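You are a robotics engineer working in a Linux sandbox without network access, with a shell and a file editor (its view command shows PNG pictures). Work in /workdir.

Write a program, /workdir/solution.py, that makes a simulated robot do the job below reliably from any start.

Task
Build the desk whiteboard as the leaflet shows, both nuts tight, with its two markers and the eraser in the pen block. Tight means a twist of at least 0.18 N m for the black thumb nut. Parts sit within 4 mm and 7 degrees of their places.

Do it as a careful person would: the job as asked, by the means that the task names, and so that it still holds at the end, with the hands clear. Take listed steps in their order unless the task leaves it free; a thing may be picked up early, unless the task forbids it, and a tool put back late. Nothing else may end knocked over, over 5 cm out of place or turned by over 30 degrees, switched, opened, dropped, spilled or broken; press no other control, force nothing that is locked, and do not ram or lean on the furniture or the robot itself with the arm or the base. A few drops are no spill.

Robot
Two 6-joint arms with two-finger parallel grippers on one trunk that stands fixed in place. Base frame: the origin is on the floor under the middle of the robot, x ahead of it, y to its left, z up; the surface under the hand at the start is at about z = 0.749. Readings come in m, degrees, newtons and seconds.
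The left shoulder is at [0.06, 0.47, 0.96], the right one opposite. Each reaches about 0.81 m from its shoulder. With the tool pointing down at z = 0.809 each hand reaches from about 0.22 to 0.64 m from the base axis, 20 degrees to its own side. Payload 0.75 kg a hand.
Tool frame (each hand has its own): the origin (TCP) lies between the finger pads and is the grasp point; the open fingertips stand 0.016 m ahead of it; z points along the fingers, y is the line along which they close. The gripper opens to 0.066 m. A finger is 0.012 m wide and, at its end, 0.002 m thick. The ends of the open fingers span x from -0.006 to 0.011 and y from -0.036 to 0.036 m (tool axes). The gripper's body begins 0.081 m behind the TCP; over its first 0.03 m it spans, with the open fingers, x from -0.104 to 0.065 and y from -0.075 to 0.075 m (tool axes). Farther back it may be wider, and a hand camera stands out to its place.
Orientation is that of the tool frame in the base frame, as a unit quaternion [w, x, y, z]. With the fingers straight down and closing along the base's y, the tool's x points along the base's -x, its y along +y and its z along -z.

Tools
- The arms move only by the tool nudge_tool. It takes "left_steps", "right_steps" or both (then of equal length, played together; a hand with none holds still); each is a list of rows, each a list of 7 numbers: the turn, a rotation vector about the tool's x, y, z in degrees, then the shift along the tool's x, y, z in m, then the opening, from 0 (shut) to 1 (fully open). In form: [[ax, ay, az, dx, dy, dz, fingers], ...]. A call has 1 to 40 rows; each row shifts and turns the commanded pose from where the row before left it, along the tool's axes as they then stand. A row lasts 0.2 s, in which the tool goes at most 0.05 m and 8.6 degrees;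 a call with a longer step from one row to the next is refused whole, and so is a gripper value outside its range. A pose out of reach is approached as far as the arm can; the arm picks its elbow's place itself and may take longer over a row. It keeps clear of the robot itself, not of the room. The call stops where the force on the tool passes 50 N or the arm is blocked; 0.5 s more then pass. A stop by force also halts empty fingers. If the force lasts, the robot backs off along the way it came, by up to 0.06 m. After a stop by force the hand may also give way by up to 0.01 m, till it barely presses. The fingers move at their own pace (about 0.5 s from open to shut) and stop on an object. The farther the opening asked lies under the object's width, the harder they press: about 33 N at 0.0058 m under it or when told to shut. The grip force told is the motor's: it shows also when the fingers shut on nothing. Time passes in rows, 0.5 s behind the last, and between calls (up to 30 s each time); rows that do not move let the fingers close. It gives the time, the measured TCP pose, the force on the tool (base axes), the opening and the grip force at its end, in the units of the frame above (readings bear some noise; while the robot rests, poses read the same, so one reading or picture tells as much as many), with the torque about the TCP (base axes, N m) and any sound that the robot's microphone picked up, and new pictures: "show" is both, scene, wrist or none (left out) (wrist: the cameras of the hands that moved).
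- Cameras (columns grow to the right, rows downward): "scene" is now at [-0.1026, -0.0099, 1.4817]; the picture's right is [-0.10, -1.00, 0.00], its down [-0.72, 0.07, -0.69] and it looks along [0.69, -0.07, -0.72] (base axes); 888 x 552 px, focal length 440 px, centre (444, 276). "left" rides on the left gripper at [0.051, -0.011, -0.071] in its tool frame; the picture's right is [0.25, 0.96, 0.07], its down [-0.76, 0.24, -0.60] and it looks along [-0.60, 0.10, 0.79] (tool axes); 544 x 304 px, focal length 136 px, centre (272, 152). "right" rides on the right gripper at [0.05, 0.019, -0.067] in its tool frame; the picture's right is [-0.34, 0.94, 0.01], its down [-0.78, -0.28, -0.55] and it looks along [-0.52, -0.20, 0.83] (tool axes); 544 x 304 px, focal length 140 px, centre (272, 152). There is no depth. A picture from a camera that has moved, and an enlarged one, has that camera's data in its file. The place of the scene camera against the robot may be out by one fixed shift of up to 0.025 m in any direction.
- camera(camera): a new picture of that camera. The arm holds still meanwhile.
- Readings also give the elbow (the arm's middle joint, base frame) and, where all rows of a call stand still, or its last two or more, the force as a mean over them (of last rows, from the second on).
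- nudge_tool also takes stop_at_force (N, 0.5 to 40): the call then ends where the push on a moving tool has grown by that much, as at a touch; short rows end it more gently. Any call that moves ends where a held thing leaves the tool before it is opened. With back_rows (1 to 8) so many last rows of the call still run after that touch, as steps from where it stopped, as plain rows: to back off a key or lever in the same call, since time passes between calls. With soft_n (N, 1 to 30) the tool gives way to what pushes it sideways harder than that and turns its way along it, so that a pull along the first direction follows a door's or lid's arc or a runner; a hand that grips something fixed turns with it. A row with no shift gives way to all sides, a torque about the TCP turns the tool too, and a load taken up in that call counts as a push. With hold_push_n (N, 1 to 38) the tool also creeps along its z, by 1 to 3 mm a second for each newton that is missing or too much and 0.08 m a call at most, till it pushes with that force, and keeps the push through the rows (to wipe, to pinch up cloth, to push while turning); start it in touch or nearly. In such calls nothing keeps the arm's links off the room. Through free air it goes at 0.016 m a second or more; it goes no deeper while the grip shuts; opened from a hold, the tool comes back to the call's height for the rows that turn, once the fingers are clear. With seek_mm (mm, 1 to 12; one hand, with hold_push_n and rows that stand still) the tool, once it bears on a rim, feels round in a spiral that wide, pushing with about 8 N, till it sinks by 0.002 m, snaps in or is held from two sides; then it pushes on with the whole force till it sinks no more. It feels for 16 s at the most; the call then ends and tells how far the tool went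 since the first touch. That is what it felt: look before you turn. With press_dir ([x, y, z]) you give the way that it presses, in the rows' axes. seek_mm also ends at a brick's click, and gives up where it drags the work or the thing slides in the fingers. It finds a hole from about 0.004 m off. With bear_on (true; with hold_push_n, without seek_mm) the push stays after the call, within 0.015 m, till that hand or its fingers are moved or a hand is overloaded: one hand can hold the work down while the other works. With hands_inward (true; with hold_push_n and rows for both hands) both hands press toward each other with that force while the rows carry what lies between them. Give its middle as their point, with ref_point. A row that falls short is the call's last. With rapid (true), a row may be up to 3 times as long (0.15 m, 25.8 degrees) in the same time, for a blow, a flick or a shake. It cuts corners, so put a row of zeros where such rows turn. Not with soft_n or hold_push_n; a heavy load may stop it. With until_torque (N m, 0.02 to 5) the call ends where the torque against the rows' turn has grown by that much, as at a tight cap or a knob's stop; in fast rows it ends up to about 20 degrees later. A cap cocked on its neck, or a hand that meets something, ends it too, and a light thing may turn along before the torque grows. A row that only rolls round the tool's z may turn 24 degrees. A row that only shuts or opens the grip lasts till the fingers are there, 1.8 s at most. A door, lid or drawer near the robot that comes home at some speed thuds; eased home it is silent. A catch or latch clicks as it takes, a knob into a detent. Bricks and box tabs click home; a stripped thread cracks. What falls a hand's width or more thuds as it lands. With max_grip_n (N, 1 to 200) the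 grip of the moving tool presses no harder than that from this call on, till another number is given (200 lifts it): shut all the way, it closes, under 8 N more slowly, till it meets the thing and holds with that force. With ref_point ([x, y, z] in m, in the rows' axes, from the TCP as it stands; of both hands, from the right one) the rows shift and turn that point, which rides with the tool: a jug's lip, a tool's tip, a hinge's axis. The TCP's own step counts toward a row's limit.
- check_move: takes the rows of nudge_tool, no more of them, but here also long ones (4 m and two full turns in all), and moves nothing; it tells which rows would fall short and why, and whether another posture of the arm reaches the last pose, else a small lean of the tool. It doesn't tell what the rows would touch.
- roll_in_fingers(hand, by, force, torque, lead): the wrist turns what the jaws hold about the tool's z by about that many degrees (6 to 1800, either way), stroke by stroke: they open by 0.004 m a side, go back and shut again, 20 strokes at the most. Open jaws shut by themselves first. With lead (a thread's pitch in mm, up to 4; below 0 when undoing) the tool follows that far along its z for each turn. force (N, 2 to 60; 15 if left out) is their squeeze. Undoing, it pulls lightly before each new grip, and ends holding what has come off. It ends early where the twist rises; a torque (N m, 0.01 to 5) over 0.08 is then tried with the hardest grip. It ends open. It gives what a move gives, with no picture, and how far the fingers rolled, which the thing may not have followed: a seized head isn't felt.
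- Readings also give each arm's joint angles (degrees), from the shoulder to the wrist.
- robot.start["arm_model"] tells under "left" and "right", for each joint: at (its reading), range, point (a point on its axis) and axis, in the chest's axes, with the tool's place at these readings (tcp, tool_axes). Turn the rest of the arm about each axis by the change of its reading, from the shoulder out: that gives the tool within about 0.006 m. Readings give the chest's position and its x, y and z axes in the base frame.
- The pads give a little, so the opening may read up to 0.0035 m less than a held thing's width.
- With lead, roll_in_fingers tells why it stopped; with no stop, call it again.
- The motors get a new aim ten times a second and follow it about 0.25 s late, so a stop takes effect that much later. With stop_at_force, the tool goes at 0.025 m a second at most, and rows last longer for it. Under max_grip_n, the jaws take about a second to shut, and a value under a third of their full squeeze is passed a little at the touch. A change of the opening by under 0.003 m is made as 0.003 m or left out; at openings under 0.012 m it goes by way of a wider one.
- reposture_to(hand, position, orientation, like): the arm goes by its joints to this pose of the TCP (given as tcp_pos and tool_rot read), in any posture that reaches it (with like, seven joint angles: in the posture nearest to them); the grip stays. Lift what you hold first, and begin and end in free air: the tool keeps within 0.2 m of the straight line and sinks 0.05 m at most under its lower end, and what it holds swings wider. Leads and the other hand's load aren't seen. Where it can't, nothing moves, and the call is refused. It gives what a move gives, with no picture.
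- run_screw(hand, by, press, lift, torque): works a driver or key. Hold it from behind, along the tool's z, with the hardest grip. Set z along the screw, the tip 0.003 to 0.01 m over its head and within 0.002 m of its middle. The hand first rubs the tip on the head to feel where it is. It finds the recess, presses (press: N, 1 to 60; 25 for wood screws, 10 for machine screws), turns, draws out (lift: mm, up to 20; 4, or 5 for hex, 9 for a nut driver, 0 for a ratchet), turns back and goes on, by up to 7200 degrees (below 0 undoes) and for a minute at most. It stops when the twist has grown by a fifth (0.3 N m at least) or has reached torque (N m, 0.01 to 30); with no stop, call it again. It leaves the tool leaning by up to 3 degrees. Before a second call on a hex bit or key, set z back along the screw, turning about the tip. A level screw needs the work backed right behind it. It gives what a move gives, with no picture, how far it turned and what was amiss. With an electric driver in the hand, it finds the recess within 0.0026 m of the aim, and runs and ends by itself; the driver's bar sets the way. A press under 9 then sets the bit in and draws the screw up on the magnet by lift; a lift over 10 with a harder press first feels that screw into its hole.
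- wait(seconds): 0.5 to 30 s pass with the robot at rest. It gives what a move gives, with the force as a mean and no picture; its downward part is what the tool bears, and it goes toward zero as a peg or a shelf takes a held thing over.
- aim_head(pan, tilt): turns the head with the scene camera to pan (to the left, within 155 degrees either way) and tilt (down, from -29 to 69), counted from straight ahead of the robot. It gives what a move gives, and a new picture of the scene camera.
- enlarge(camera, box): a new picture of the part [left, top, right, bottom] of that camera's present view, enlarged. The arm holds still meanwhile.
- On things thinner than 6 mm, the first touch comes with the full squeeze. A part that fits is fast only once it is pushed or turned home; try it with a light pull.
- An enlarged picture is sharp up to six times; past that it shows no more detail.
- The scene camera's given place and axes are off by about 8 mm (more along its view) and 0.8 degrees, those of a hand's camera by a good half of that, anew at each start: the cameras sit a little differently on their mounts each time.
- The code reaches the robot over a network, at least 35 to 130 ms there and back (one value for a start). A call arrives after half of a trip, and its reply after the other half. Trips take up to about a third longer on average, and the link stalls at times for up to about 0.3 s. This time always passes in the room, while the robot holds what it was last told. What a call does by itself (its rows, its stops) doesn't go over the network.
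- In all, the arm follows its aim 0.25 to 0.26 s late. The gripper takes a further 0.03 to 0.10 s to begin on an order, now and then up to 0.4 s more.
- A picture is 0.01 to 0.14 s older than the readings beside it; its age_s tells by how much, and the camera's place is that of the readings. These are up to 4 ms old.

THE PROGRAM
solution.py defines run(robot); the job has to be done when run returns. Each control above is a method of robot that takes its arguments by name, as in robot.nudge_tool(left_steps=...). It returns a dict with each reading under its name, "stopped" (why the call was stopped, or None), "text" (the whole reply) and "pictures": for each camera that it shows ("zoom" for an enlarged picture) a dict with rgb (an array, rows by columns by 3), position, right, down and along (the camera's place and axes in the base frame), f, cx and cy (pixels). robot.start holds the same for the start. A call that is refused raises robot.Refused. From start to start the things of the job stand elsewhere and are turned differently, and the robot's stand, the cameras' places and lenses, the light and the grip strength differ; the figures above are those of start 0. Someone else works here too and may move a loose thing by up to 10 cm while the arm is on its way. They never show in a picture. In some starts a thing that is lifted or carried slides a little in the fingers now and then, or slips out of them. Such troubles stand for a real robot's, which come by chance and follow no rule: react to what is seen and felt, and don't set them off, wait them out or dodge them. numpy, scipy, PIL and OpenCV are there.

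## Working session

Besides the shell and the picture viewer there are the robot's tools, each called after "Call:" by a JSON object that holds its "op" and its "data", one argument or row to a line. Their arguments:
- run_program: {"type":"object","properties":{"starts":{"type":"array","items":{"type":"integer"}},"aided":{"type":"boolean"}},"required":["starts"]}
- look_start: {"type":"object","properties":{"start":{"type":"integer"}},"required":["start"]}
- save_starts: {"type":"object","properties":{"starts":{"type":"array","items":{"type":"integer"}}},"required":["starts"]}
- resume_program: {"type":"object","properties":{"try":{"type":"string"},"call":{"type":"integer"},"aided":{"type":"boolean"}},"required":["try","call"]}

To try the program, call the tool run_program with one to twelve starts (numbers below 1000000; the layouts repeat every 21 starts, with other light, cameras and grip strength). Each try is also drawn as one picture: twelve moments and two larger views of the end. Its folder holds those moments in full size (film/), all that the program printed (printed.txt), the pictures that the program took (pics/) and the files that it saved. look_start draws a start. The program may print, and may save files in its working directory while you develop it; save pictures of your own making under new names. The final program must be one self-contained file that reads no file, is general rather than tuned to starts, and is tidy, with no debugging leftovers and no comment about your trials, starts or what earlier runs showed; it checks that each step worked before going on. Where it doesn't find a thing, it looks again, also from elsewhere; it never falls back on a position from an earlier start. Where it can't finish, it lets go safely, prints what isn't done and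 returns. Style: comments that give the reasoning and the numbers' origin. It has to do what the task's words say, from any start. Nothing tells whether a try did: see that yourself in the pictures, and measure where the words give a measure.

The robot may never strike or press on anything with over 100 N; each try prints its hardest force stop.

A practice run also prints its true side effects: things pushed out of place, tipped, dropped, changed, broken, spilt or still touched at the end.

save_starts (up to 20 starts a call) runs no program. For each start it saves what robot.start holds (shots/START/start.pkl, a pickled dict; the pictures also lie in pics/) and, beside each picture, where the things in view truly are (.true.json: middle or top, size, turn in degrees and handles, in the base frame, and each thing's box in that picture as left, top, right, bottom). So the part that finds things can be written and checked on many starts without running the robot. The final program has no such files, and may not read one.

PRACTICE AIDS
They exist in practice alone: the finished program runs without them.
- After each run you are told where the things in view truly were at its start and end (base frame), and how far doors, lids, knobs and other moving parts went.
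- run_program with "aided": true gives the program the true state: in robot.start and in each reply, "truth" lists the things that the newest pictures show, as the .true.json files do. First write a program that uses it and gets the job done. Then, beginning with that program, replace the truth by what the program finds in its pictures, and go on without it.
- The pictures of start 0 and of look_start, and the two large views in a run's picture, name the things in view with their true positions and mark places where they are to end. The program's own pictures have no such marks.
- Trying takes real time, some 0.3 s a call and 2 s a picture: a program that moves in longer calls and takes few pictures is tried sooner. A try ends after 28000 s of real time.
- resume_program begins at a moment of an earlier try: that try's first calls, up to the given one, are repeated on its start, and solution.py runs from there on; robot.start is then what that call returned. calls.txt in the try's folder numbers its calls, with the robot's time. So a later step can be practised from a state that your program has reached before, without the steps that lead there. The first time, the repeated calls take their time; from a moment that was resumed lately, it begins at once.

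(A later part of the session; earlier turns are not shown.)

Call:
{"op": "run_program", "data": {
  "starts": [133,125,90,95,118,102,96,106,119,112],
  "aided": true
}}

```text
start 133: the program ran to its end; ended at 1170 s after 624 calls; force stops 0; side effects: none; picture: runs/042_start133/film.png
truly, at the start (base frame, m): grooved post middle [0.581, 0.335, 0.853], turned 107.0 degrees; grooved post middle [0.508, 0.357, 0.853], turned -176.0 degrees; cross rail middle [0.492, 0.299, 0.765], turned -176.0 degrees; cork strip middle [0.532, -0.217, 0.766], turned -177.0 degrees; cross rail middle [0.485, 0.258, 0.765], turned -169.0 degrees; white panel middle [0.531, -0.296, 0.799], turned 23.0 degrees; top bar middle [0.492, 0.204, 0.764], turned -167.0 degrees; yellow sign middle [0.399, -0.147, 0.77], turned 94.0 degrees; pen block middle [0.381, 0.024, 0.762], turned 111.0 degrees; slim blue marker middle [0.431, 0.352, 0.806], turned 46.0 degrees; slim red marker middle [0.37, 0.348, 0.806], turned 145.0 degrees; green eraser middle [0.693, -0.182, 0.761], turned -39.0 degrees; black thumb nut middle [0.495, -0.183, 0.756], turned 102.0 degrees; black thumb nut middle [0.435, -0.139, 0.756], turned 177.0 degrees; framing board middle [0.51, 0.023, 0.758], turned -86.0 degrees; memo board foot middle [0.567, 0.027, 0.769], turned -86.0 degrees
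truly, at the end (base frame, m): grooved post middle [0.466, 0.366, 0.767], turned -8.0 degrees; grooved post middle [0.593, 0.143, 0.868], turned 94.0 degrees; cross rail middle [0.492, 0.3, 0.765], turned -175.0 degrees; cork strip middle [0.532, -0.217, 0.766], turned -177.0 degrees; cross rail middle [0.484, 0.266, 0.765], turned -164.0 degrees; white panel middle [0.531, -0.296, 0.799], turned 23.0 degrees; top bar middle [0.493, 0.199, 0.764], turned -171.0 degrees; yellow sign middle [0.399, -0.147, 0.77], turned 94.0 degrees; pen block middle [0.381, 0.024, 0.762], turned 111.0 degrees; slim blue marker middle [0.431, 0.352, 0.806], turned 46.0 degrees; slim red marker middle [0.37, 0.348, 0.806], turned 145.0 degrees; green eraser middle [0.693, -0.182, 0.761], turned -39.0 degrees; black thumb nut middle [0.495, -0.183, 0.756], turned 102.0 degrees; black thumb nut middle [0.435, -0.139, 0.756], turned 177.0 degrees
truly, parts that move: plus key slides from 0 (shut) to 2 (open) mm: -0 at the start, -0 to -0 on the way, -0 at the end; top desk drawer slides from 0 (shut) to 340 (open) mm: 49.2 at the start, 49.2 to 49.2 on the way, 49.2 at the end

start 125: the program ran to its end; ended at 1729 s after 1363 calls; force stops 0; side effects: none; picture: runs/042_start125/film.png
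truly, at the start (base frame, m): grooved post middle [0.599, 0.397, 0.869], turned 0.0 degrees; grooved post middle [0.521, 0.393, 0.869], turned 179.0 degrees; cross rail middle [0.515, 0.315, 0.778], turned -176.0 degrees; cork strip middle [0.515, -0.225, 0.779], turned -160.0 degrees; cross rail middle [0.506, 0.284, 0.778], turned -177.0 degrees; white panel middle [0.531, -0.28, 0.813], turned -177.0 degrees; top bar middle [0.499, 0.232, 0.777], turned -180.0 degrees; yellow sign middle [0.344, -0.072, 0.763], turned 53.0 degrees; pen block middle [0.4, 0.076, 0.775], turned 79.0 degrees; slim blue marker middle [0.378, 0.387, 0.82], turned 69.0 degrees; slim red marker middle [0.442, 0.39, 0.82], turned 37.0 degrees; green eraser middle [0.451, -0.065, 0.777], turned 11.0 degrees; black thumb nut middle [0.539, -0.34, 0.76], turned 45.0 degrees; black thumb nut middle [0.425, -0.177, 0.769], turned 41.0 degrees; framing board middle [0.517, 0.049, 0.771], turned -87.0 degrees; memo board foot middle [0.575, 0.052, 0.782], turned -87.0 degrees
truly, at the end (base frame, m): grooved post middle [0.615, -0.064, 0.884], turned -88.0 degrees; grooved post middle [0.605, 0.171, 0.884], turned 93.0 degrees; cross rail middle [0.61, 0.053, 0.809], turned 92.0 degrees; cork strip middle [0.61, 0.053, 0.833], turned 92.0 degrees; cross rail middle [0.61, 0.053, 0.857], turned 92.0 degrees; white panel middle [0.61, 0.054, 0.916], turned -87.0 degrees; top bar middle [0.61, 0.054, 0.974], turned 92.0 degrees; yellow sign middle [0.61, 0.054, 0.988], turned -86.0 degrees; pen block middle [0.4, 0.076, 0.775], turned 79.0 degrees; slim blue marker middle [0.379, 0.387, 0.82], turned 69.0 degrees; slim red marker middle [0.442, 0.39, 0.82], turned 37.0 degrees; green eraser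 middle [0.452, -0.059, 0.777], turned 10.0 degrees; black thumb nut middle [0.615, -0.067, 0.994], turned 83.0 degrees; black thumb nut middle [0.605, 0.174, 0.994], turned 24.0 degrees
truly, parts that move: plus key slides from 0 (shut) to 2 (open) mm: -0 at the start, -0 to -0 on the way, -0 at the end; left cabinet drawer slides from 0 (shut) to 330 (open) mm: 53 at the start, 53 to 53 on the way, 53 at the end

start 90: the program ran to its end; ended at 990 s after 624 calls; force stops 0; side effects: none; picture: runs/042_start90/film.png
truly, at the start (base frame, m): grooved post middle [0.534, 0.447, 0.858], turned -171.0 degrees; grooved post middle [0.455, 0.441, 0.858], turned 91.0 degrees; cross rail middle [0.435, 0.386, 0.767], turned 7.0 degrees; cork strip middle [0.488, -0.17, 0.767], turned -175.0 degrees; cross rail middle [0.458, 0.325, 0.767], turned -170.0 degrees; white panel middle [0.494, -0.234, 0.802], turned -175.0 degrees; top bar middle [0.444, 0.286, 0.766], turned -173.0 degrees; yellow sign middle [0.644, -0.175, 0.756], turned -52.0 degrees; pen block middle [0.35, 0.129, 0.764], turned 89.0 degrees; slim blue marker middle [0.312, 0.428, 0.809], turned 120.0 degrees; slim red marker middle [0.376, 0.434, 0.809], turned 161.0 degrees; green eraser middle [0.519, -0.107, 0.766], turned 46.0 degrees; black thumb nut middle [0.35, 0.0, 0.758], turned -67.0 degrees; black thumb nut middle [0.441, -0.011, 0.758], turned 53.0 degrees; framing board middle [0.465, 0.095, 0.76], turned -85.0 degrees; memo board foot middle [0.524, 0.1, 0.771], turned -85.0 degrees
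truly, at the end (base frame, m): grooved post middle [0.571, -0.015, 0.874], turned -85.0 degrees; grooved post middle [0.549, 0.222, 0.874], turned 95.0 degrees; cross rail middle [0.56, 0.103, 0.799], turned -85.0 degrees; cork strip middle [0.56, 0.103, 0.823], turned -85.0 degrees; cross rail middle [0.464, 0.311, 0.767], turned -176.0 degrees; white panel middle [0.494, -0.234, 0.802], turned -175.0 degrees; top bar middle [0.444, 0.286, 0.766], turned -173.0 degrees; yellow sign middle [0.644, -0.175, 0.756], turned -52.0 degrees; pen block middle [0.35, 0.129, 0.764], turned 89.0 degrees; slim blue marker middle [0.312, 0.428, 0.809], turned 120.0 degrees; slim red marker middle [0.376, 0.434, 0.809], turned 161.0 degrees; green eraser middle [0.519, -0.107, 0.766], turned 46.0 degrees; black thumb nut middle [0.35, 0.0, 0.758], turned -67.0 degrees; black thumb nut middle [0.441, -0.011, 0.758], turned 53.0 degrees
truly, parts that move: plus key slides from 0 (shut) to 2 (open) mm: -0 at the start, -0 to -0 on the way, -0 at the end

start 95: the program ran to its end; ended at 1469 s after 1194 calls; force stops 0; side effects: none; picture: runs/042_start95/film.png
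truly, at the start (base frame, m): grooved post middle [0.527, 0.322, 0.86], turned 6.0 degrees; grooved post middle [0.448, 0.316, 0.86], turned -176.0 degrees; cross rail middle [0.434, 0.271, 0.769], turned -176.0 degrees; cork strip middle [0.475, -0.296, 0.769], turned -176.0 degrees; cross rail middle [0.439, 0.217, 0.769], turned 1.0 degrees; white panel middle [0.48, -0.36, 0.804], turned 4.0 degrees; top bar middle [0.441, 0.144, 0.768], turned -176.0 degrees; yellow sign middle [0.379, 0.018, 0.77], turned 94.0 degrees; pen block middle [0.422, -0.053, 0.766], turned -86.0 degrees; slim blue marker middle [0.369, 0.31, 0.811], turned -12.0 degrees; slim red marker middle [0.305, 0.305, 0.811], turned 130.0 degrees; green eraser middle [0.335, -0.067, 0.768], turned -178.0 degrees; black thumb nut middle [0.338, -0.337, 0.76], turned -132.0 degrees; black thumb nut middle [0.638, -0.221, 0.753], turned 139.0 degrees; framing board middle [0.455, -0.03, 0.762], turned -86.0 degrees; memo board foot middle [0.514, -0.025, 0.773], turned -86.0 degrees
truly, at the end (base frame, m): grooved post middle [0.539, 0.096, 0.876], turned 94.0 degrees; grooved post middle [0.558, -0.141, 0.876], turned -86.0 degrees; cross rail middle [0.549, -0.023, 0.849], turned -86.0 degrees; cork strip middle [0.548, -0.022, 0.825], turned -86.0 degrees; cross rail middle [0.548, -0.023, 0.801], turned 94.0 degrees; white panel middle [0.548, -0.023, 0.908], turned -86.0 degrees; top bar middle [0.549, -0.023, 0.966], turned 94.0 degrees; yellow sign middle [0.548, -0.023, 0.98], turned 94.0 degrees; pen block middle [0.421, -0.053, 0.766], turned -86.0 degrees; slim blue marker middle [0.369, 0.31, 0.811], turned -12.0 degrees; slim red marker middle [0.305, 0.305, 0.811], turned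 130.0 degrees; green eraser middle [0.335, -0.067, 0.768], turned -178.0 degrees; black thumb nut middle [0.558, -0.144, 0.984], turned -49.0 degrees; black thumb nut middle [0.539, 0.099, 0.984], turned 130.0 degrees; plus key middle [0.457, 0.745, 0.759], slid to -0.0 (shut 0.0, open 0.002); minus key middle [0.481, 0.753, 0.759], slid to -0.0 (shut 0.0, open 0.002)
truly, parts that move: plus key slides from 0 (shut) to 2 (open) mm: -0 at the start, -0 to -0 on the way, -0 at the end; minus key slides from 0 (shut) to 2 (open) mm: -0 at the start, -0 to -0 on the way, -0 at the end

start 118: the program ran to its end; ended at 654 s after 410 calls; force stops 0; side effects: none; picture: runs/042_start118/film.png
truly, at the start (base frame, m): grooved post middle [0.534, 0.303, 0.874], turned -170.0 degrees; grooved post middle [0.455, 0.294, 0.874], turned -79.0 degrees; cross rail middle [0.441, 0.25, 0.779], turned -3.0 degrees; cork strip middle [0.508, -0.318, 0.783], turned -173.0 degrees; cross rail middle [0.439, 0.195, 0.783], turned 173.0 degrees; white panel middle [0.515, -0.382, 0.818], turned -173.0 degrees; top bar middle [0.451, 0.118, 0.782], turned -171.0 degrees; yellow sign middle [0.33, -0.174, 0.772], turned -144.0 degrees; pen block middle [0.359, -0.025, 0.78], turned -100.0 degrees; slim blue marker middle [0.312, 0.277, 0.825], turned 73.0 degrees; slim red marker middle [0.376, 0.284, 0.825], turned 128.0 degrees; green eraser middle [0.466, -0.243, 0.782], turned -160.0 degrees; black thumb nut middle [0.64, -0.201, 0.773], turned 76.0 degrees; framing board middle [0.476, -0.053, 0.775], turned -83.0 degrees; memo board foot middle [0.535, -0.046, 0.787], turned -83.0 degrees; whiteboard leaflet middle [0.74, 0.088, 0.89],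 turned -85.0 degrees
truly, at the end (base frame, m): grooved post middle [0.409, 0.601, 0.766], turned 38.0 degrees; grooved post middle [0.556, 0.076, 0.89], turned 97.0 degrees; cross rail middle [0.441, 0.25, 0.779], turned -3.0 degrees; cork strip middle [0.508, -0.318, 0.783], turned -173.0 degrees; cross rail middle [0.439, 0.195, 0.783], turned 173.0 degrees; white panel middle [0.515, -0.382, 0.818], turned -173.0 degrees; top bar middle [0.451, 0.118, 0.782], turned -171.0 degrees; yellow sign middle [0.33, -0.174, 0.772], turned -144.0 degrees; pen block middle [0.359, -0.025, 0.78], turned -100.0 degrees; slim blue marker middle [0.312, 0.277, 0.825], turned 73.0 degrees; slim red marker middle [0.376, 0.284, 0.825], turned 128.0 degrees; green eraser middle [0.466, -0.243, 0.782], turned -160.0 degrees; black thumb nut middle [0.427, -0.002, 0.773], turned 89.0 degrees; black thumb nut middle [0.458, -0.424, 0.773], turned 31.0 degrees; plus key middle [0.506, 0.712, 0.773], slid to -0.0 (shut 0.0, open 0.002); equals key middle [0.486, 0.732, 0.773], slid to -0.0 (shut 0.0, open 0.002)
truly, parts that move: plus key slides from 0 (shut) to 2 (open) mm: -0 at the start, -0 to -0 on the way, -0 at the end; equals key slides from 0 (shut) to 2 (open) mm: -0 at the start, -0 to -0 on the way, -0 at the end; zero key slides from 0 (shut) to 2 (open) mm: -0 at the start, -0 to -0 on the way, -0 at the end; minus key slides from 0 (shut) to 2 (open) mm: -0 at the start, -0 to -0 on the way, -0 at the end; top desk drawer slides from 0 (shut) to 340 (open) mm: 61 at the start, 61 to 61 on the way, 61 at the end; left cabinet drawer slides from 0 (shut) to 330 (open) mm: 0 at the start, 0 to 0 on the way, 0 at the end

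start 102: the program ran to its end; ended at 1456 s after 1134 calls; force stops 0; side effects: none; picture: runs/042_start102/film.png
truly, at the start (base frame, m): grooved post middle [0.486, 0.329, 0.857], turned 98.0 degrees; grooved post middle [0.383, 0.316, 0.857], turned -178.0 degrees; cross rail middle [0.391, 0.264, 0.767], turned -168.0 degrees; cork strip middle [0.456, -0.28, 0.768], turned -174.0 degrees; cross rail middle [0.395, 0.225, 0.767], turned -166.0 degrees; white panel middle [0.462, -0.343, 0.802], turned -174.0 degrees; top bar middle [0.413, 0.153, 0.766], turned -172.0 degrees; yellow sign middle [0.271, -0.036, 0.757], turned -106.0 degrees; pen block middle [0.367, 0.023, 0.764], turned -86.0 degrees; slim blue marker middle [0.332, 0.312, 0.809], turned -124.0 degrees; slim red marker middle [0.269, 0.305, 0.809], turned 23.0 degrees; green eraser middle [0.308, -0.34, 0.766], turned -166.0 degrees; black thumb nut middle [0.608, -0.155, 0.751], turned -10.0 degrees; framing board middle [0.427, -0.019, 0.76], turned -84.0 degrees; memo board foot middle [0.485, -0.013, 0.771], turned -84.0 degrees
truly, at the end (base frame, m): grooved post middle [0.506, 0.107, 0.872], turned 97.0 degrees; grooved post middle [0.534, -0.124, 0.872], turned -83.0 degrees; cross rail middle [0.52, -0.008, 0.846], turned -83.0 degrees; cork strip middle [0.52, -0.009, 0.822], turned 97.0 degrees; cross rail middle [0.52, -0.009, 0.798], turned 97.0 degrees; white panel middle [0.521, -0.009, 0.904], turned -83.0 degrees; top bar middle [0.52, -0.008, 0.961], turned 97.0 degrees; yellow sign middle [0.52, -0.009, 0.975], turned -83.0 degrees; pen block middle [0.368, 0.023, 0.764], turned -86.0 degrees; slim blue marker middle [0.332, 0.312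, 0.809], turned -124.0 degrees; slim red marker middle [0.269, 0.305, 0.809], turned 23.0 degrees; green eraser middle [0.308, -0.34, 0.766], turned -166.0 degrees; black thumb nut middle [0.506, 0.11, 0.98], turned 104.0 degrees; black thumb nut middle [0.535, -0.127, 0.98], turned 8.0 degrees; small whiteboard middle [0.524, 0.546, 0.746], turned -77.0 degrees; plus key middle [0.431, 0.749, 0.758], slid to -0.0 (shut 0.0, open 0.002)
truly, parts that move: plus key slides from 0 (shut) to 2 (open) mm: -0 at the start, -0 to -0 on the way, -0 at the end; minus key slides from 0 (shut) to 2 (open) mm: -0 at the start, -0 to -0 on the way, -0 at the end; equals key slides from 0 (shut) to 2 (open) mm: -0 at the start, -0 to -0 on the way, -0 at the end; left cabinet drawer slides from 0 (shut) to 330 (open) mm: 0 at the start, 0 to 0 on the way, 0 at the end

start 96: the program ran to its end; ended at 860 s after 505 calls; force stops 0; side effects: mb eraser on the floor; picture: runs/042_start96/film.png
truly, at the start (base frame, m): grooved post middle [0.463, 0.276, 0.867], turned -83.0 degrees; grooved post middle [0.388, 0.268, 0.867], turned 4.0 degrees; cross rail middle [0.371, 0.23, 0.776], turned 179.0 degrees; cork strip middle [0.429, -0.317, 0.78], turned 6.0 degrees; cross rail middle [0.395, 0.164, 0.78], turned -169.0 degrees; white panel middle [0.435, -0.378, 0.813], turned 166.0 degrees; top bar middle [0.379, 0.128, 0.779], turned -167.0 degrees; yellow sign middle [0.327, -0.055, 0.781], turned 76.0 degrees; pen block middle [0.233, -0.021, 0.775], turned -94.0 degrees; slim blue marker middle [0.313, 0.261, 0.82], turned 6.0 degrees; slim red marker middle [0.252, 0.254, 0.82], turned 127.0 degrees; green eraser middle [0.406, -0.447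, 0.775], turned 59.0 degrees; black thumb nut middle [0.364, -0.138, 0.771], turned -7.0 degrees; black thumb nut middle [0.383, -0.234, 0.771], turned 19.0 degrees; framing board middle [0.403, -0.063, 0.773], turned -84.0 degrees; memo board foot middle [0.459, -0.057, 0.784], turned -84.0 degrees
truly, at the end (base frame, m): grooved post middle [0.506, -0.166, 0.882], turned -84.0 degrees; grooved post middle [0.481, 0.059, 0.882], turned 96.0 degrees; cross rail middle [0.493, -0.054, 0.81], turned -84.0 degrees; cork strip middle [0.433, -0.346, 0.767], turned 6.0 degrees; cross rail middle [0.396, 0.164, 0.78], turned -169.0 degrees; white panel middle [0.428, -0.459, 0.763], turned 179.0 degrees; top bar middle [0.379, 0.128, 0.779], turned -167.0 degrees; yellow sign middle [0.327, -0.055, 0.781], turned 76.0 degrees; pen block middle [0.233, -0.021, 0.775], turned -94.0 degrees; slim blue marker middle [0.313, 0.261, 0.82], turned 6.0 degrees; slim red marker middle [0.252, 0.254, 0.82], turned 127.0 degrees; green eraser middle [0.073, -0.683, 0.017], turned -158.0 degrees; black thumb nut middle [0.364, -0.138, 0.771], turned -7.0 degrees; black thumb nut middle [0.383, -0.234, 0.771], turned 19.0 degrees; plus key middle [0.463, 0.7, 0.771], slid to -0.0 (shut 0.0, open 0.002); small whiteboard middle [0.542, 0.494, 0.759], turned -81.0 degrees
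truly, parts that move: plus key slides from 0 (shut) to 2 (open) mm: -0 at the start, -0 to -0 on the way, -0 at the end; equals key slides from 0 (shut) to 2 (open) mm: -0 at the start, -0 to -0 on the way, -0 at the end

start 106: the program ran to its end; ended at 1390 s after 1126 calls; force stops 0; side effects: none; picture: runs/042_start106/film.png
truly, at the start (base frame, m): grooved post middle [0.583, 0.321, 0.854], turned 177.0 degrees; grooved post middle [0.533, 0.315, 0.854], turned 179.0 degrees; cross rail middle [0.525, 0.256, 0.767], turned 1.0 degrees; cork strip middle [0.502, -0.267, 0.768], turned 179.0 degrees; cross rail middle [0.524, 0.212, 0.767], turned -177.0 degrees; white panel middle [0.49, -0.328, 0.801], turned 17.0 degrees; top bar middle [0.518, 0.177, 0.766], turned -174.0 degrees; yellow sign middle [0.561, -0.397, 0.76], turned 22.0 degrees; pen block middle [0.403, 0.007, 0.765], turned 100.0 degrees; slim blue marker middle [0.397, 0.318, 0.808], turned -75.0 degrees; slim red marker middle [0.458, 0.316, 0.808], turned 166.0 degrees; green eraser middle [0.588, -0.216, 0.766], turned 119.0 degrees; black thumb nut middle [0.46, -0.072, 0.758], turned 75.0 degrees; black thumb nut middle [0.471, 0.034, 0.758], turned -40.0 degrees; framing board middle [0.508, -0.014, 0.76], turned -91.0 degrees; memo board foot middle [0.564, -0.015, 0.771], turned -91.0 degrees
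truly, at the end (base frame, m): grooved post middle [0.601, -0.127, 0.869], turned -91.0 degrees; grooved post middle [0.602, 0.098, 0.869], turned 90.0 degrees; cross rail middle [0.601, -0.014, 0.797], turned -90.0 degrees; cork strip middle [0.601, -0.015, 0.82], turned -90.0 degrees; cross rail middle [0.601, -0.015, 0.843], turned 90.0 degrees; white panel middle [0.601, -0.015, 0.899], turned 90.0 degrees; top bar middle [0.601, -0.015, 0.955], turned 90.0 degrees; yellow sign middle [0.601, -0.014, 0.968], turned -90.0 degrees; pen block middle [0.403, 0.007, 0.765], turned 100.0 degrees; slim blue marker middle [0.397, 0.318, 0.808], turned -75.0 degrees; slim red marker middle [0.458, 0.316, 0.808], turned 166.0 degrees; green eraser middle [0.588, -0.216, 0.766], turned 119.0 degrees; black thumb nut middle [0.601, -0.13, 0.972], turned 104.0 degrees; black thumb nut middle [0.602, 0.101, 0.972], turned -19.0 degrees
truly, parts that move: times key slides from 0 (shut) to 2 (open) mm: -0 at the start, -0 to -0 on the way, -0 at the end; divide key slides from 0 (shut) to 2 (open) mm: -0 at the start, -0 to -0 on the way, -0 at the end

start 119: the program ran to its end; ended at 1125 s after 620 calls; force stops 0; side effects: none; picture: runs/042_start119/film.png
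truly, at the start (base frame, m): grooved post middle [0.571, 0.266, 0.858], turned -86.0 degrees; grooved post middle [0.495, 0.261, 0.858], turned -176.0 degrees; cross rail middle [0.475, 0.217, 0.77], turned -178.0 degrees; cork strip middle [0.507, -0.351, 0.77], turned -179.0 degrees; cross rail middle [0.462, 0.168, 0.77], turned 170.0 degrees; white panel middle [0.518, -0.392, 0.804], turned -176.0 degrees; top bar middle [0.497, 0.111, 0.769], turned -178.0 degrees; yellow sign middle [0.386, -0.243, 0.775], turned 94.0 degrees; pen block middle [0.394, -0.079, 0.767], turned -71.0 degrees; slim blue marker middle [0.357, 0.253, 0.811], turned 44.0 degrees; slim red marker middle [0.418, 0.256, 0.811], turned -128.0 degrees; green eraser middle [0.623, -0.272, 0.769], turned -166.0 degrees; black thumb nut middle [0.54, -0.461, 0.752], turned -141.0 degrees; framing board middle [0.497, -0.073, 0.763], turned -86.0 degrees; memo board foot middle [0.554, -0.069, 0.774], turned -86.0 degrees
truly, at the end (base frame, m): grooved post middle [0.595, -0.181, 0.873], turned -86.0 degrees; grooved post middle [0.68, 0.275, 0.769], turned 4.0 degrees; cross rail middle [0.475, 0.217, 0.77], turned -178.0 degrees; cork strip middle [0.507, -0.351, 0.77], turned -179.0 degrees; cross rail middle [0.462, 0.168, 0.77], turned 170.0 degrees; white panel middle [0.518, -0.392, 0.804], turned -176.0 degrees; top bar middle [0.497, 0.111, 0.769], turned -178.0 degrees; yellow sign middle [0.386, -0.243, 0.775], turned 94.0 degrees; pen block middle [0.394, -0.079, 0.767], turned -71.0 degrees; slim blue marker middle [0.357, 0.253, 0.811], turned 44.0 degrees; slim red marker middle [0.418, 0.256, 0.811], turned -128.0 degrees; green eraser middle [0.623, -0.272, 0.769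], turned -166.0 degrees; black thumb nut middle [0.509, -0.095, 0.776], turned -35.0 degrees; black thumb nut middle [0.54, -0.461, 0.752], turned -141.0 degrees; minus key middle [0.495, 0.74, 0.761], slid to -0.0 (shut 0.0, open 0.002); times key middle [0.516, 0.726, 0.761], slid to -0.0 (shut 0.0, open 0.002)
truly, parts that move: minus key slides from 0 (shut) to 2 (open) mm: -0 at the start, -0 to -0 on the way, -0 at the end; times key slides from 0 (shut) to 2 (open) mm: -0 at the start, -0 to -0 on the way, -0 at the end; plus key slides from 0 (shut) to 2 (open) mm: -0 at the start, -0 to -0 on the way, -0 at the end; divide key slides from 0 (shut) to 2 (open) mm: -0 at the start, -0 to -0 on the way, -0 at the end; nine key slides from 0 (shut) to 2 (open) mm: -0 at the start, -0 to -0 on the way, -0 at the end; top desk drawer slides from 0 (shut) to 340 (open) mm: 0 at the start, 0 to 0 on the way, 0 at the end

start 112: the program ran to its end; ended at 236 s after 139 calls; force stops 0; side effects: none; picture: runs/042_start112/film.png
truly, at the start (base frame, m): grooved post middle [0.581, 0.335, 0.853], turned 107.0 degrees; grooved post middle [0.508, 0.357, 0.853], turned -176.0 degrees; cross rail middle [0.492, 0.299, 0.765], turned -176.0 degrees; cork strip middle [0.532, -0.217, 0.766], turned -177.0 degrees; cross rail middle [0.485, 0.258, 0.765], turned -169.0 degrees; white panel middle [0.53, -0.296, 0.799], turned 23.0 degrees; top bar middle [0.492, 0.203, 0.764], turned -167.0 degrees; yellow sign middle [0.399, -0.147, 0.77], turned 94.0 degrees; pen block middle [0.381, 0.024, 0.762], turned 111.0 degrees; slim blue marker middle [0.432, 0.352, 0.806], turned 46.0 degrees; slim red marker middle [0.37, 0.348, 0.806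], turned 144.0 degrees; green eraser middle [0.693, -0.182, 0.761], turned -40.0 degrees; black thumb nut middle [0.495, -0.183, 0.756], turned 102.0 degrees; black thumb nut middle [0.435, -0.139, 0.756], turned 177.0 degrees; framing board middle [0.51, 0.023, 0.758], turned -86.0 degrees; memo board foot middle [0.567, 0.026, 0.769], turned -86.0 degrees
truly, at the end (base frame, m): grooved post middle [0.581, 0.335, 0.853], turned 107.0 degrees; grooved post middle [0.519, 0.247, 0.78], turned -176.0 degrees; cross rail middle [0.492, 0.299, 0.765], turned -176.0 degrees; cork strip middle [0.532, -0.217, 0.766], turned -177.0 degrees; cross rail middle [0.481, 0.261, 0.765], turned -169.0 degrees; white panel middle [0.53, -0.296, 0.799], turned 23.0 degrees; top bar middle [0.492, 0.203, 0.764], turned -167.0 degrees; yellow sign middle [0.399, -0.147, 0.77], turned 94.0 degrees; pen block middle [0.381, 0.024, 0.762], turned 111.0 degrees; slim blue marker middle [0.432, 0.352, 0.806], turned 46.0 degrees; slim red marker middle [0.37, 0.348, 0.806], turned 144.0 degrees; green eraser middle [0.693, -0.182, 0.761], turned -40.0 degrees; black thumb nut middle [0.495, -0.183, 0.756], turned 102.0 degrees; black thumb nut middle [0.435, -0.139, 0.756], turned 177.0 degrees; memo board foot middle [0.567, 0.026, 0.769], turned -86.0 degrees; framing board middle [0.51, 0.023, 0.758], turned -86.0 degrees
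truly, parts that move: plus key slides from 0 (shut) to 2 (open) mm: -0 at the start, -0 to -0 on the way, -0 at the end
```

```bash
cd /workdir && ls && wc -l src/*.py
```

```text
all.sh
bak
data
det.sh
exp
lg.sh
mon.sh
ms.sh
pics
runs
shots
show.py
solution.py
src
st.sh
start0
strip.py
v
x.sh
   258 src/a_geometry.py
   244 src/b_fitting.py
   144 src/c_kit.py
   246 src/d_kinematics.py
   252 src/e_arm.py
   323 src/f_cell.py
   508 src/g_finding.py
   288 src/h_plan.py
   174 src/i_jobs.py
   624 src/j_work.py
    43 src/k_run.py
    24 src/kin0.py
    19 src/plot.py
  3147 total
```

```bash
cd /workdir && for d in runs/042_*; do echo "== $d"; grep 'DROP\|FAILED\|CRASH\|Traceback' $d/out.txt | cut -c1-200 | head -20; done
```

```text
== runs/042_start102
[201 t291 w386 c63]   DROP post after 71 at [ 45. 352. 196.]
[284 t383 w508 c82]   DROP post after 100 at [-21. 279. 199.]
[495 t685 w982 c143]   DROP cork after 40 at [ -95. -255.   77.]
[614 t848 w1242 c177]   DROP rail after 166 at [-26. 202. 193.]
[815 t1087 w1578 c213]   DROP bar after 54 at [-50. 179. 101.]
[928 t1224 w1800 c238]   DROP sign after 42 at [-210.    3.   67.]
== runs/042_start106
[245 t303 w449 c63]   DROP rail after 142 at [-59. 279. 182.]
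[382 t496 w779 c90]   DROP cork after 149 at [ -89. -236.  198.]
[698 t896 w1428 c150]   DROP bar after 169 at [-44. 195. 222.]
[828 t1051 w1708 c202]   DROP sign after 159 at [  -4. -267.  168.]
[967 t1222 w1975 c231]   DROP nut after 56 at [-91.  54.  90.]
[1063 t1323 w2127 c244]   DROP nut after 74 at [-106.  -44.  112.]
== runs/042_start112
[119 t182 w242 c44]   DROP post after 60 at [-41. 305. 220.]
[129 t206 w272 c54] FAILED left post Setback('the left arm has no free way') go:1425 < park:1439 < recover:3040 < _recover1:3268 < persist:3054 < drill:3255
[137 t230 w308 c70] FAILED right post Setback('the left arm has no free way') go:1425 < park:1439 < recover:3040 < _recover1:3268 < persist:3054 < drill:3255
== runs/042_start118
[223 t284 w396 c55]   DROP post after 120 at [ 46. 356. 244.]
[407 t638 w1006 c245] FAILED right post Setback('the post is not where it was seen') inspect:1945 < fetch:2931 < step:2969 < <lambda>:3255 < persist:3056 < drill:3255
== runs/042_start119
[151 t243 w424 c74]   DROP post after 142 at [-66. 339. 263.]
[485 t916 w1485 c325] FAILED left post Setback('the post is not where it was seen') inspect:1945 < fetch:2931 < step:2969 < <lambda>:3255 < persist:3056 < drill:3255
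[530 t1011 w1685 c373]   DROP post after 148 at [ 57. 382. 249.]
== runs/042_start125
[167 t219 w317 c47]   DROP post after 104 at [ 24. 270. 203.]
[285 t385 w551 c89]   DROP rail after 178 at [-82. 259. 218.]
[491 t649 w975 c135]   DROP rail after 130 at [-61. 223. 168.]
[618 t823 w1252 c161]   DROP panel after 156 at [-108. -248.  239.]
[786 t1030 w1542 c195]   DROP bar after 108 at [-138.  178.  157.]
[910 t1190 w1784 c220]   DROP sign after 119 at [-236. -110.  145.]
[1116 t1458 w2229 c252]   DROP nut after 103 at [-151. -216.  147.]
[1260 t1609 w2408 c268]   DROP nut after 34 at [ -50. -383.   45.]
== runs/042_start133
[118 t180 w322 c41]   DROP post after 88 at [-41. 295. 237.]
[209 t293 w522 c54]   DROP post after 95 at [-51. 269. 139.]
[621 t1167 w1973 c404] FAILED right post Setback('the post is not to be found') fetch:2929 < step:2969 < <lambda>:3255 < persist:3056 < drill:3255
== runs/042_start90
[115 t156 w234 c42]   DROP post after 77 at [-38. 351. 203.]
[205 t259 w380 c57]   DROP post after 118 at [ 24. 354. 261.]
[514 t702 w1118 c138]   DROP rail after 94 at [-62. 216. 130.]
[621 t956 w2194 c670] FAILED upper rail Setback('no grip on the rail leads to its place') take:2506 < bring:2790 < build_in:2950 < step:2969 < <lambda>:3255 < persist:3056 < drill:3255
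== runs/042_start95
[112 t167 w251 c45]   DROP post after 179 at [ 52. 361. 319.]
[430 t595 w887 c111]   DROP cork after 141 at [  -4. -263.  198.]
[571 t769 w1156 c140]   DROP rail after 163 at [-17. 301. 206.]
[804 t1056 w1572 c179]   DROP bar after 105 at [-81. 169. 159.]
[942 t1193 w1781 c199]   DROP sign after 104 at [-128.  104.  150.]
== runs/042_start96
[173 t230 w333 c49]   DROP post after 114 at [ 49. 377. 239.]
[403 t548 w818 c100]   DROP cork after 60 at [  14. -242.  104.]
[502 t825 w2253 c871] FAILED cork Setback('no grip on the cork leads to its place') take:2506 < bring:2790 < build_in:2950 < step:2969 < <lambda>:3255 < persist:3056 < drill:3255
```

```bash
cd /workdir && cat lg.sh x.sh strip.py && sh lg.sh 042_start112 110 140 220 | tail -40
```

```text
# lg.sh RUN_startN FROM TO [width]   (call numbers)
awk -v a=$2 -v b=$3 '{n=substr($1,2)+0; if($1~/^\[/)m=n; if(m>=a&&m<=b)print}' runs/$1/out.txt | grep -v '^Setback' | sed -E 's/^\[([0-9]+) t[0-9]+ w[0-9]+ c[0-9]+\] */\1 /; s/ +/ /g; s/\[ /[/g; s/ \]/]/g; s/([0-9]\.[0-9])[0-9]( |\])/\1\2/g; s/M \[[^]]*\] //' | cut -c1-${4:-170}
cat src/[a-k]_*.py exp/devrun.py exp/hook.py exp/$1.py > solution.py
python3 -c "import ast;ast.parse(open('solution.py').read())"
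# python3 strip.py -> tidy solution.py
import glob,re
s=''.join(open(f).read() for f in sorted(glob.glob('/workdir/src/[a-k]_*.py')))
s=''.join(l for l in s.splitlines(True) if not l.rstrip().endswith('#DEV'))
compile(s,'s','exec');assert not re.search(r'DEV|\.say\(|fitlog|globals\(|traceback|pickle|\.tag\b|self\.log\(',s),re.findall(r'.*(?:DEV|\.say\(|fitlog|globals\(|traceback|pickle|\.tag\b|self\.log\().*',s)
import sys
open(sys.argv[1] if sys.argv[1:] else '/workdir/solution.py','w').write(s)
112 fit survey take sup 0.7 1106 post 0.7 251 trim[0.6 -0.0 -0.6 -0.3 0.2 -0.0]
112 moved [0.0 0.1 -0.5 -0.0 0.2 0.6] least 0.51
113 near err [0.5 -0.9 1.3 -0.0 -0.0 -0.0] F [18. -11. -2.] gap 32.1
114 at err [0.8 -0.0 -0.6 -0.0 0.0 -0.1] F [18. -10. -4.] gap 32.1
115 shut on 17.1 err [0.7 0.3 -0.7 0.0 -0.0 -0.0] F [17. -10. 0.] gap 16.4
116 lifted err [0.2 0.7 -1.6 0.2 0.1 0.0] F [-0. 0. -8.] gap 16.4
119 usual 0.9 172 rare 0.9 172 merit 82.1 82.0 [0. -0.0 0. -0.0 0.0 -0.0]
119 fit survey held sup 0.7 727 post 0.9 172 trim[0.7 -0.0 -0.0 -0.2 0.0 -0.0]
119 slid [-0.1 -0.8 0.6 -0.5 -0. 0.1] least 0.75
119 build left 0.9 end [0. 0.] [-41. 36. 67. 40. 49. -63.]
119 DROP post after 60 at [-41. 305. 220.]
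121 SETBACK the left arm was stopped: the held thing left the tool heed:1051 < send:1017 < follow:1071 < travel:1119 < go:1427 < bring:2805 < build_in:2950 < step:2969 < <lambda>:3255 < persist:3056
124 SETBACK the left arm has no free way go:1425 < park:1439 < recover:3040 < _recover1:3268 < persist:3054
125 SETBACK the left arm has no free way go:1425 < park:1439 < recover:3040 < _recover1:3268 < persist:3054
126 SETBACK the left arm has no free way go:1425 < park:1439 < recover:3040 < _recover1:3268 < persist:3054
127 SETBACK the left arm has no free way go:1425 < park:1439 < recover:3040 < _recover1:3268 < persist:3054
128 SETBACK the left arm has no free way go:1425 < park:1439 < recover:3040 < _recover1:3268 < persist:3054
129 SETBACK the left arm has no free way go:1425 < park:1439 < recover:3040 < _recover1:3268 < persist:3054
129 FAILED left post Setback('the left arm has no free way') go:1425 < park:1439 < recover:3040 < _recover1:3268 < persist:3054 < drill:3255
131 ===== right post
131 SETBACK the left arm has no free way go:1425 < park:1439 < step:2964 < <lambda>:3255 < persist:3056
132 SETBACK the left arm has no free way go:1425 < park:1439 < recover:3040 < _recover1:3268 < persist:3054
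133 SETBACK the left arm has no free way go:1425 < park:1439 < recover:3040 < _recover1:3268 < persist:3054
134 SETBACK the left arm has no free way go:1425 < park:1439 < recover:3040 < _recover1:3268 < persist:3054
135 SETBACK the left arm has no free way go:1425 < park:1439 < recover:3040 < _recover1:3268 < persist:3054
136 SETBACK the left arm has no free way go:1425 < park:1439 < recover:3040 < _recover1:3268 < persist:3054
137 SETBACK the left arm has no free way go:1425 < park:1439 < recover:3040 < _recover1:3268 < persist:3054
137 FAILED right post Setback('the left arm has no free way') go:1425 < park:1439 < recover:3040 < _recover1:3268 < persist:3054 < drill:3255
139 END
```

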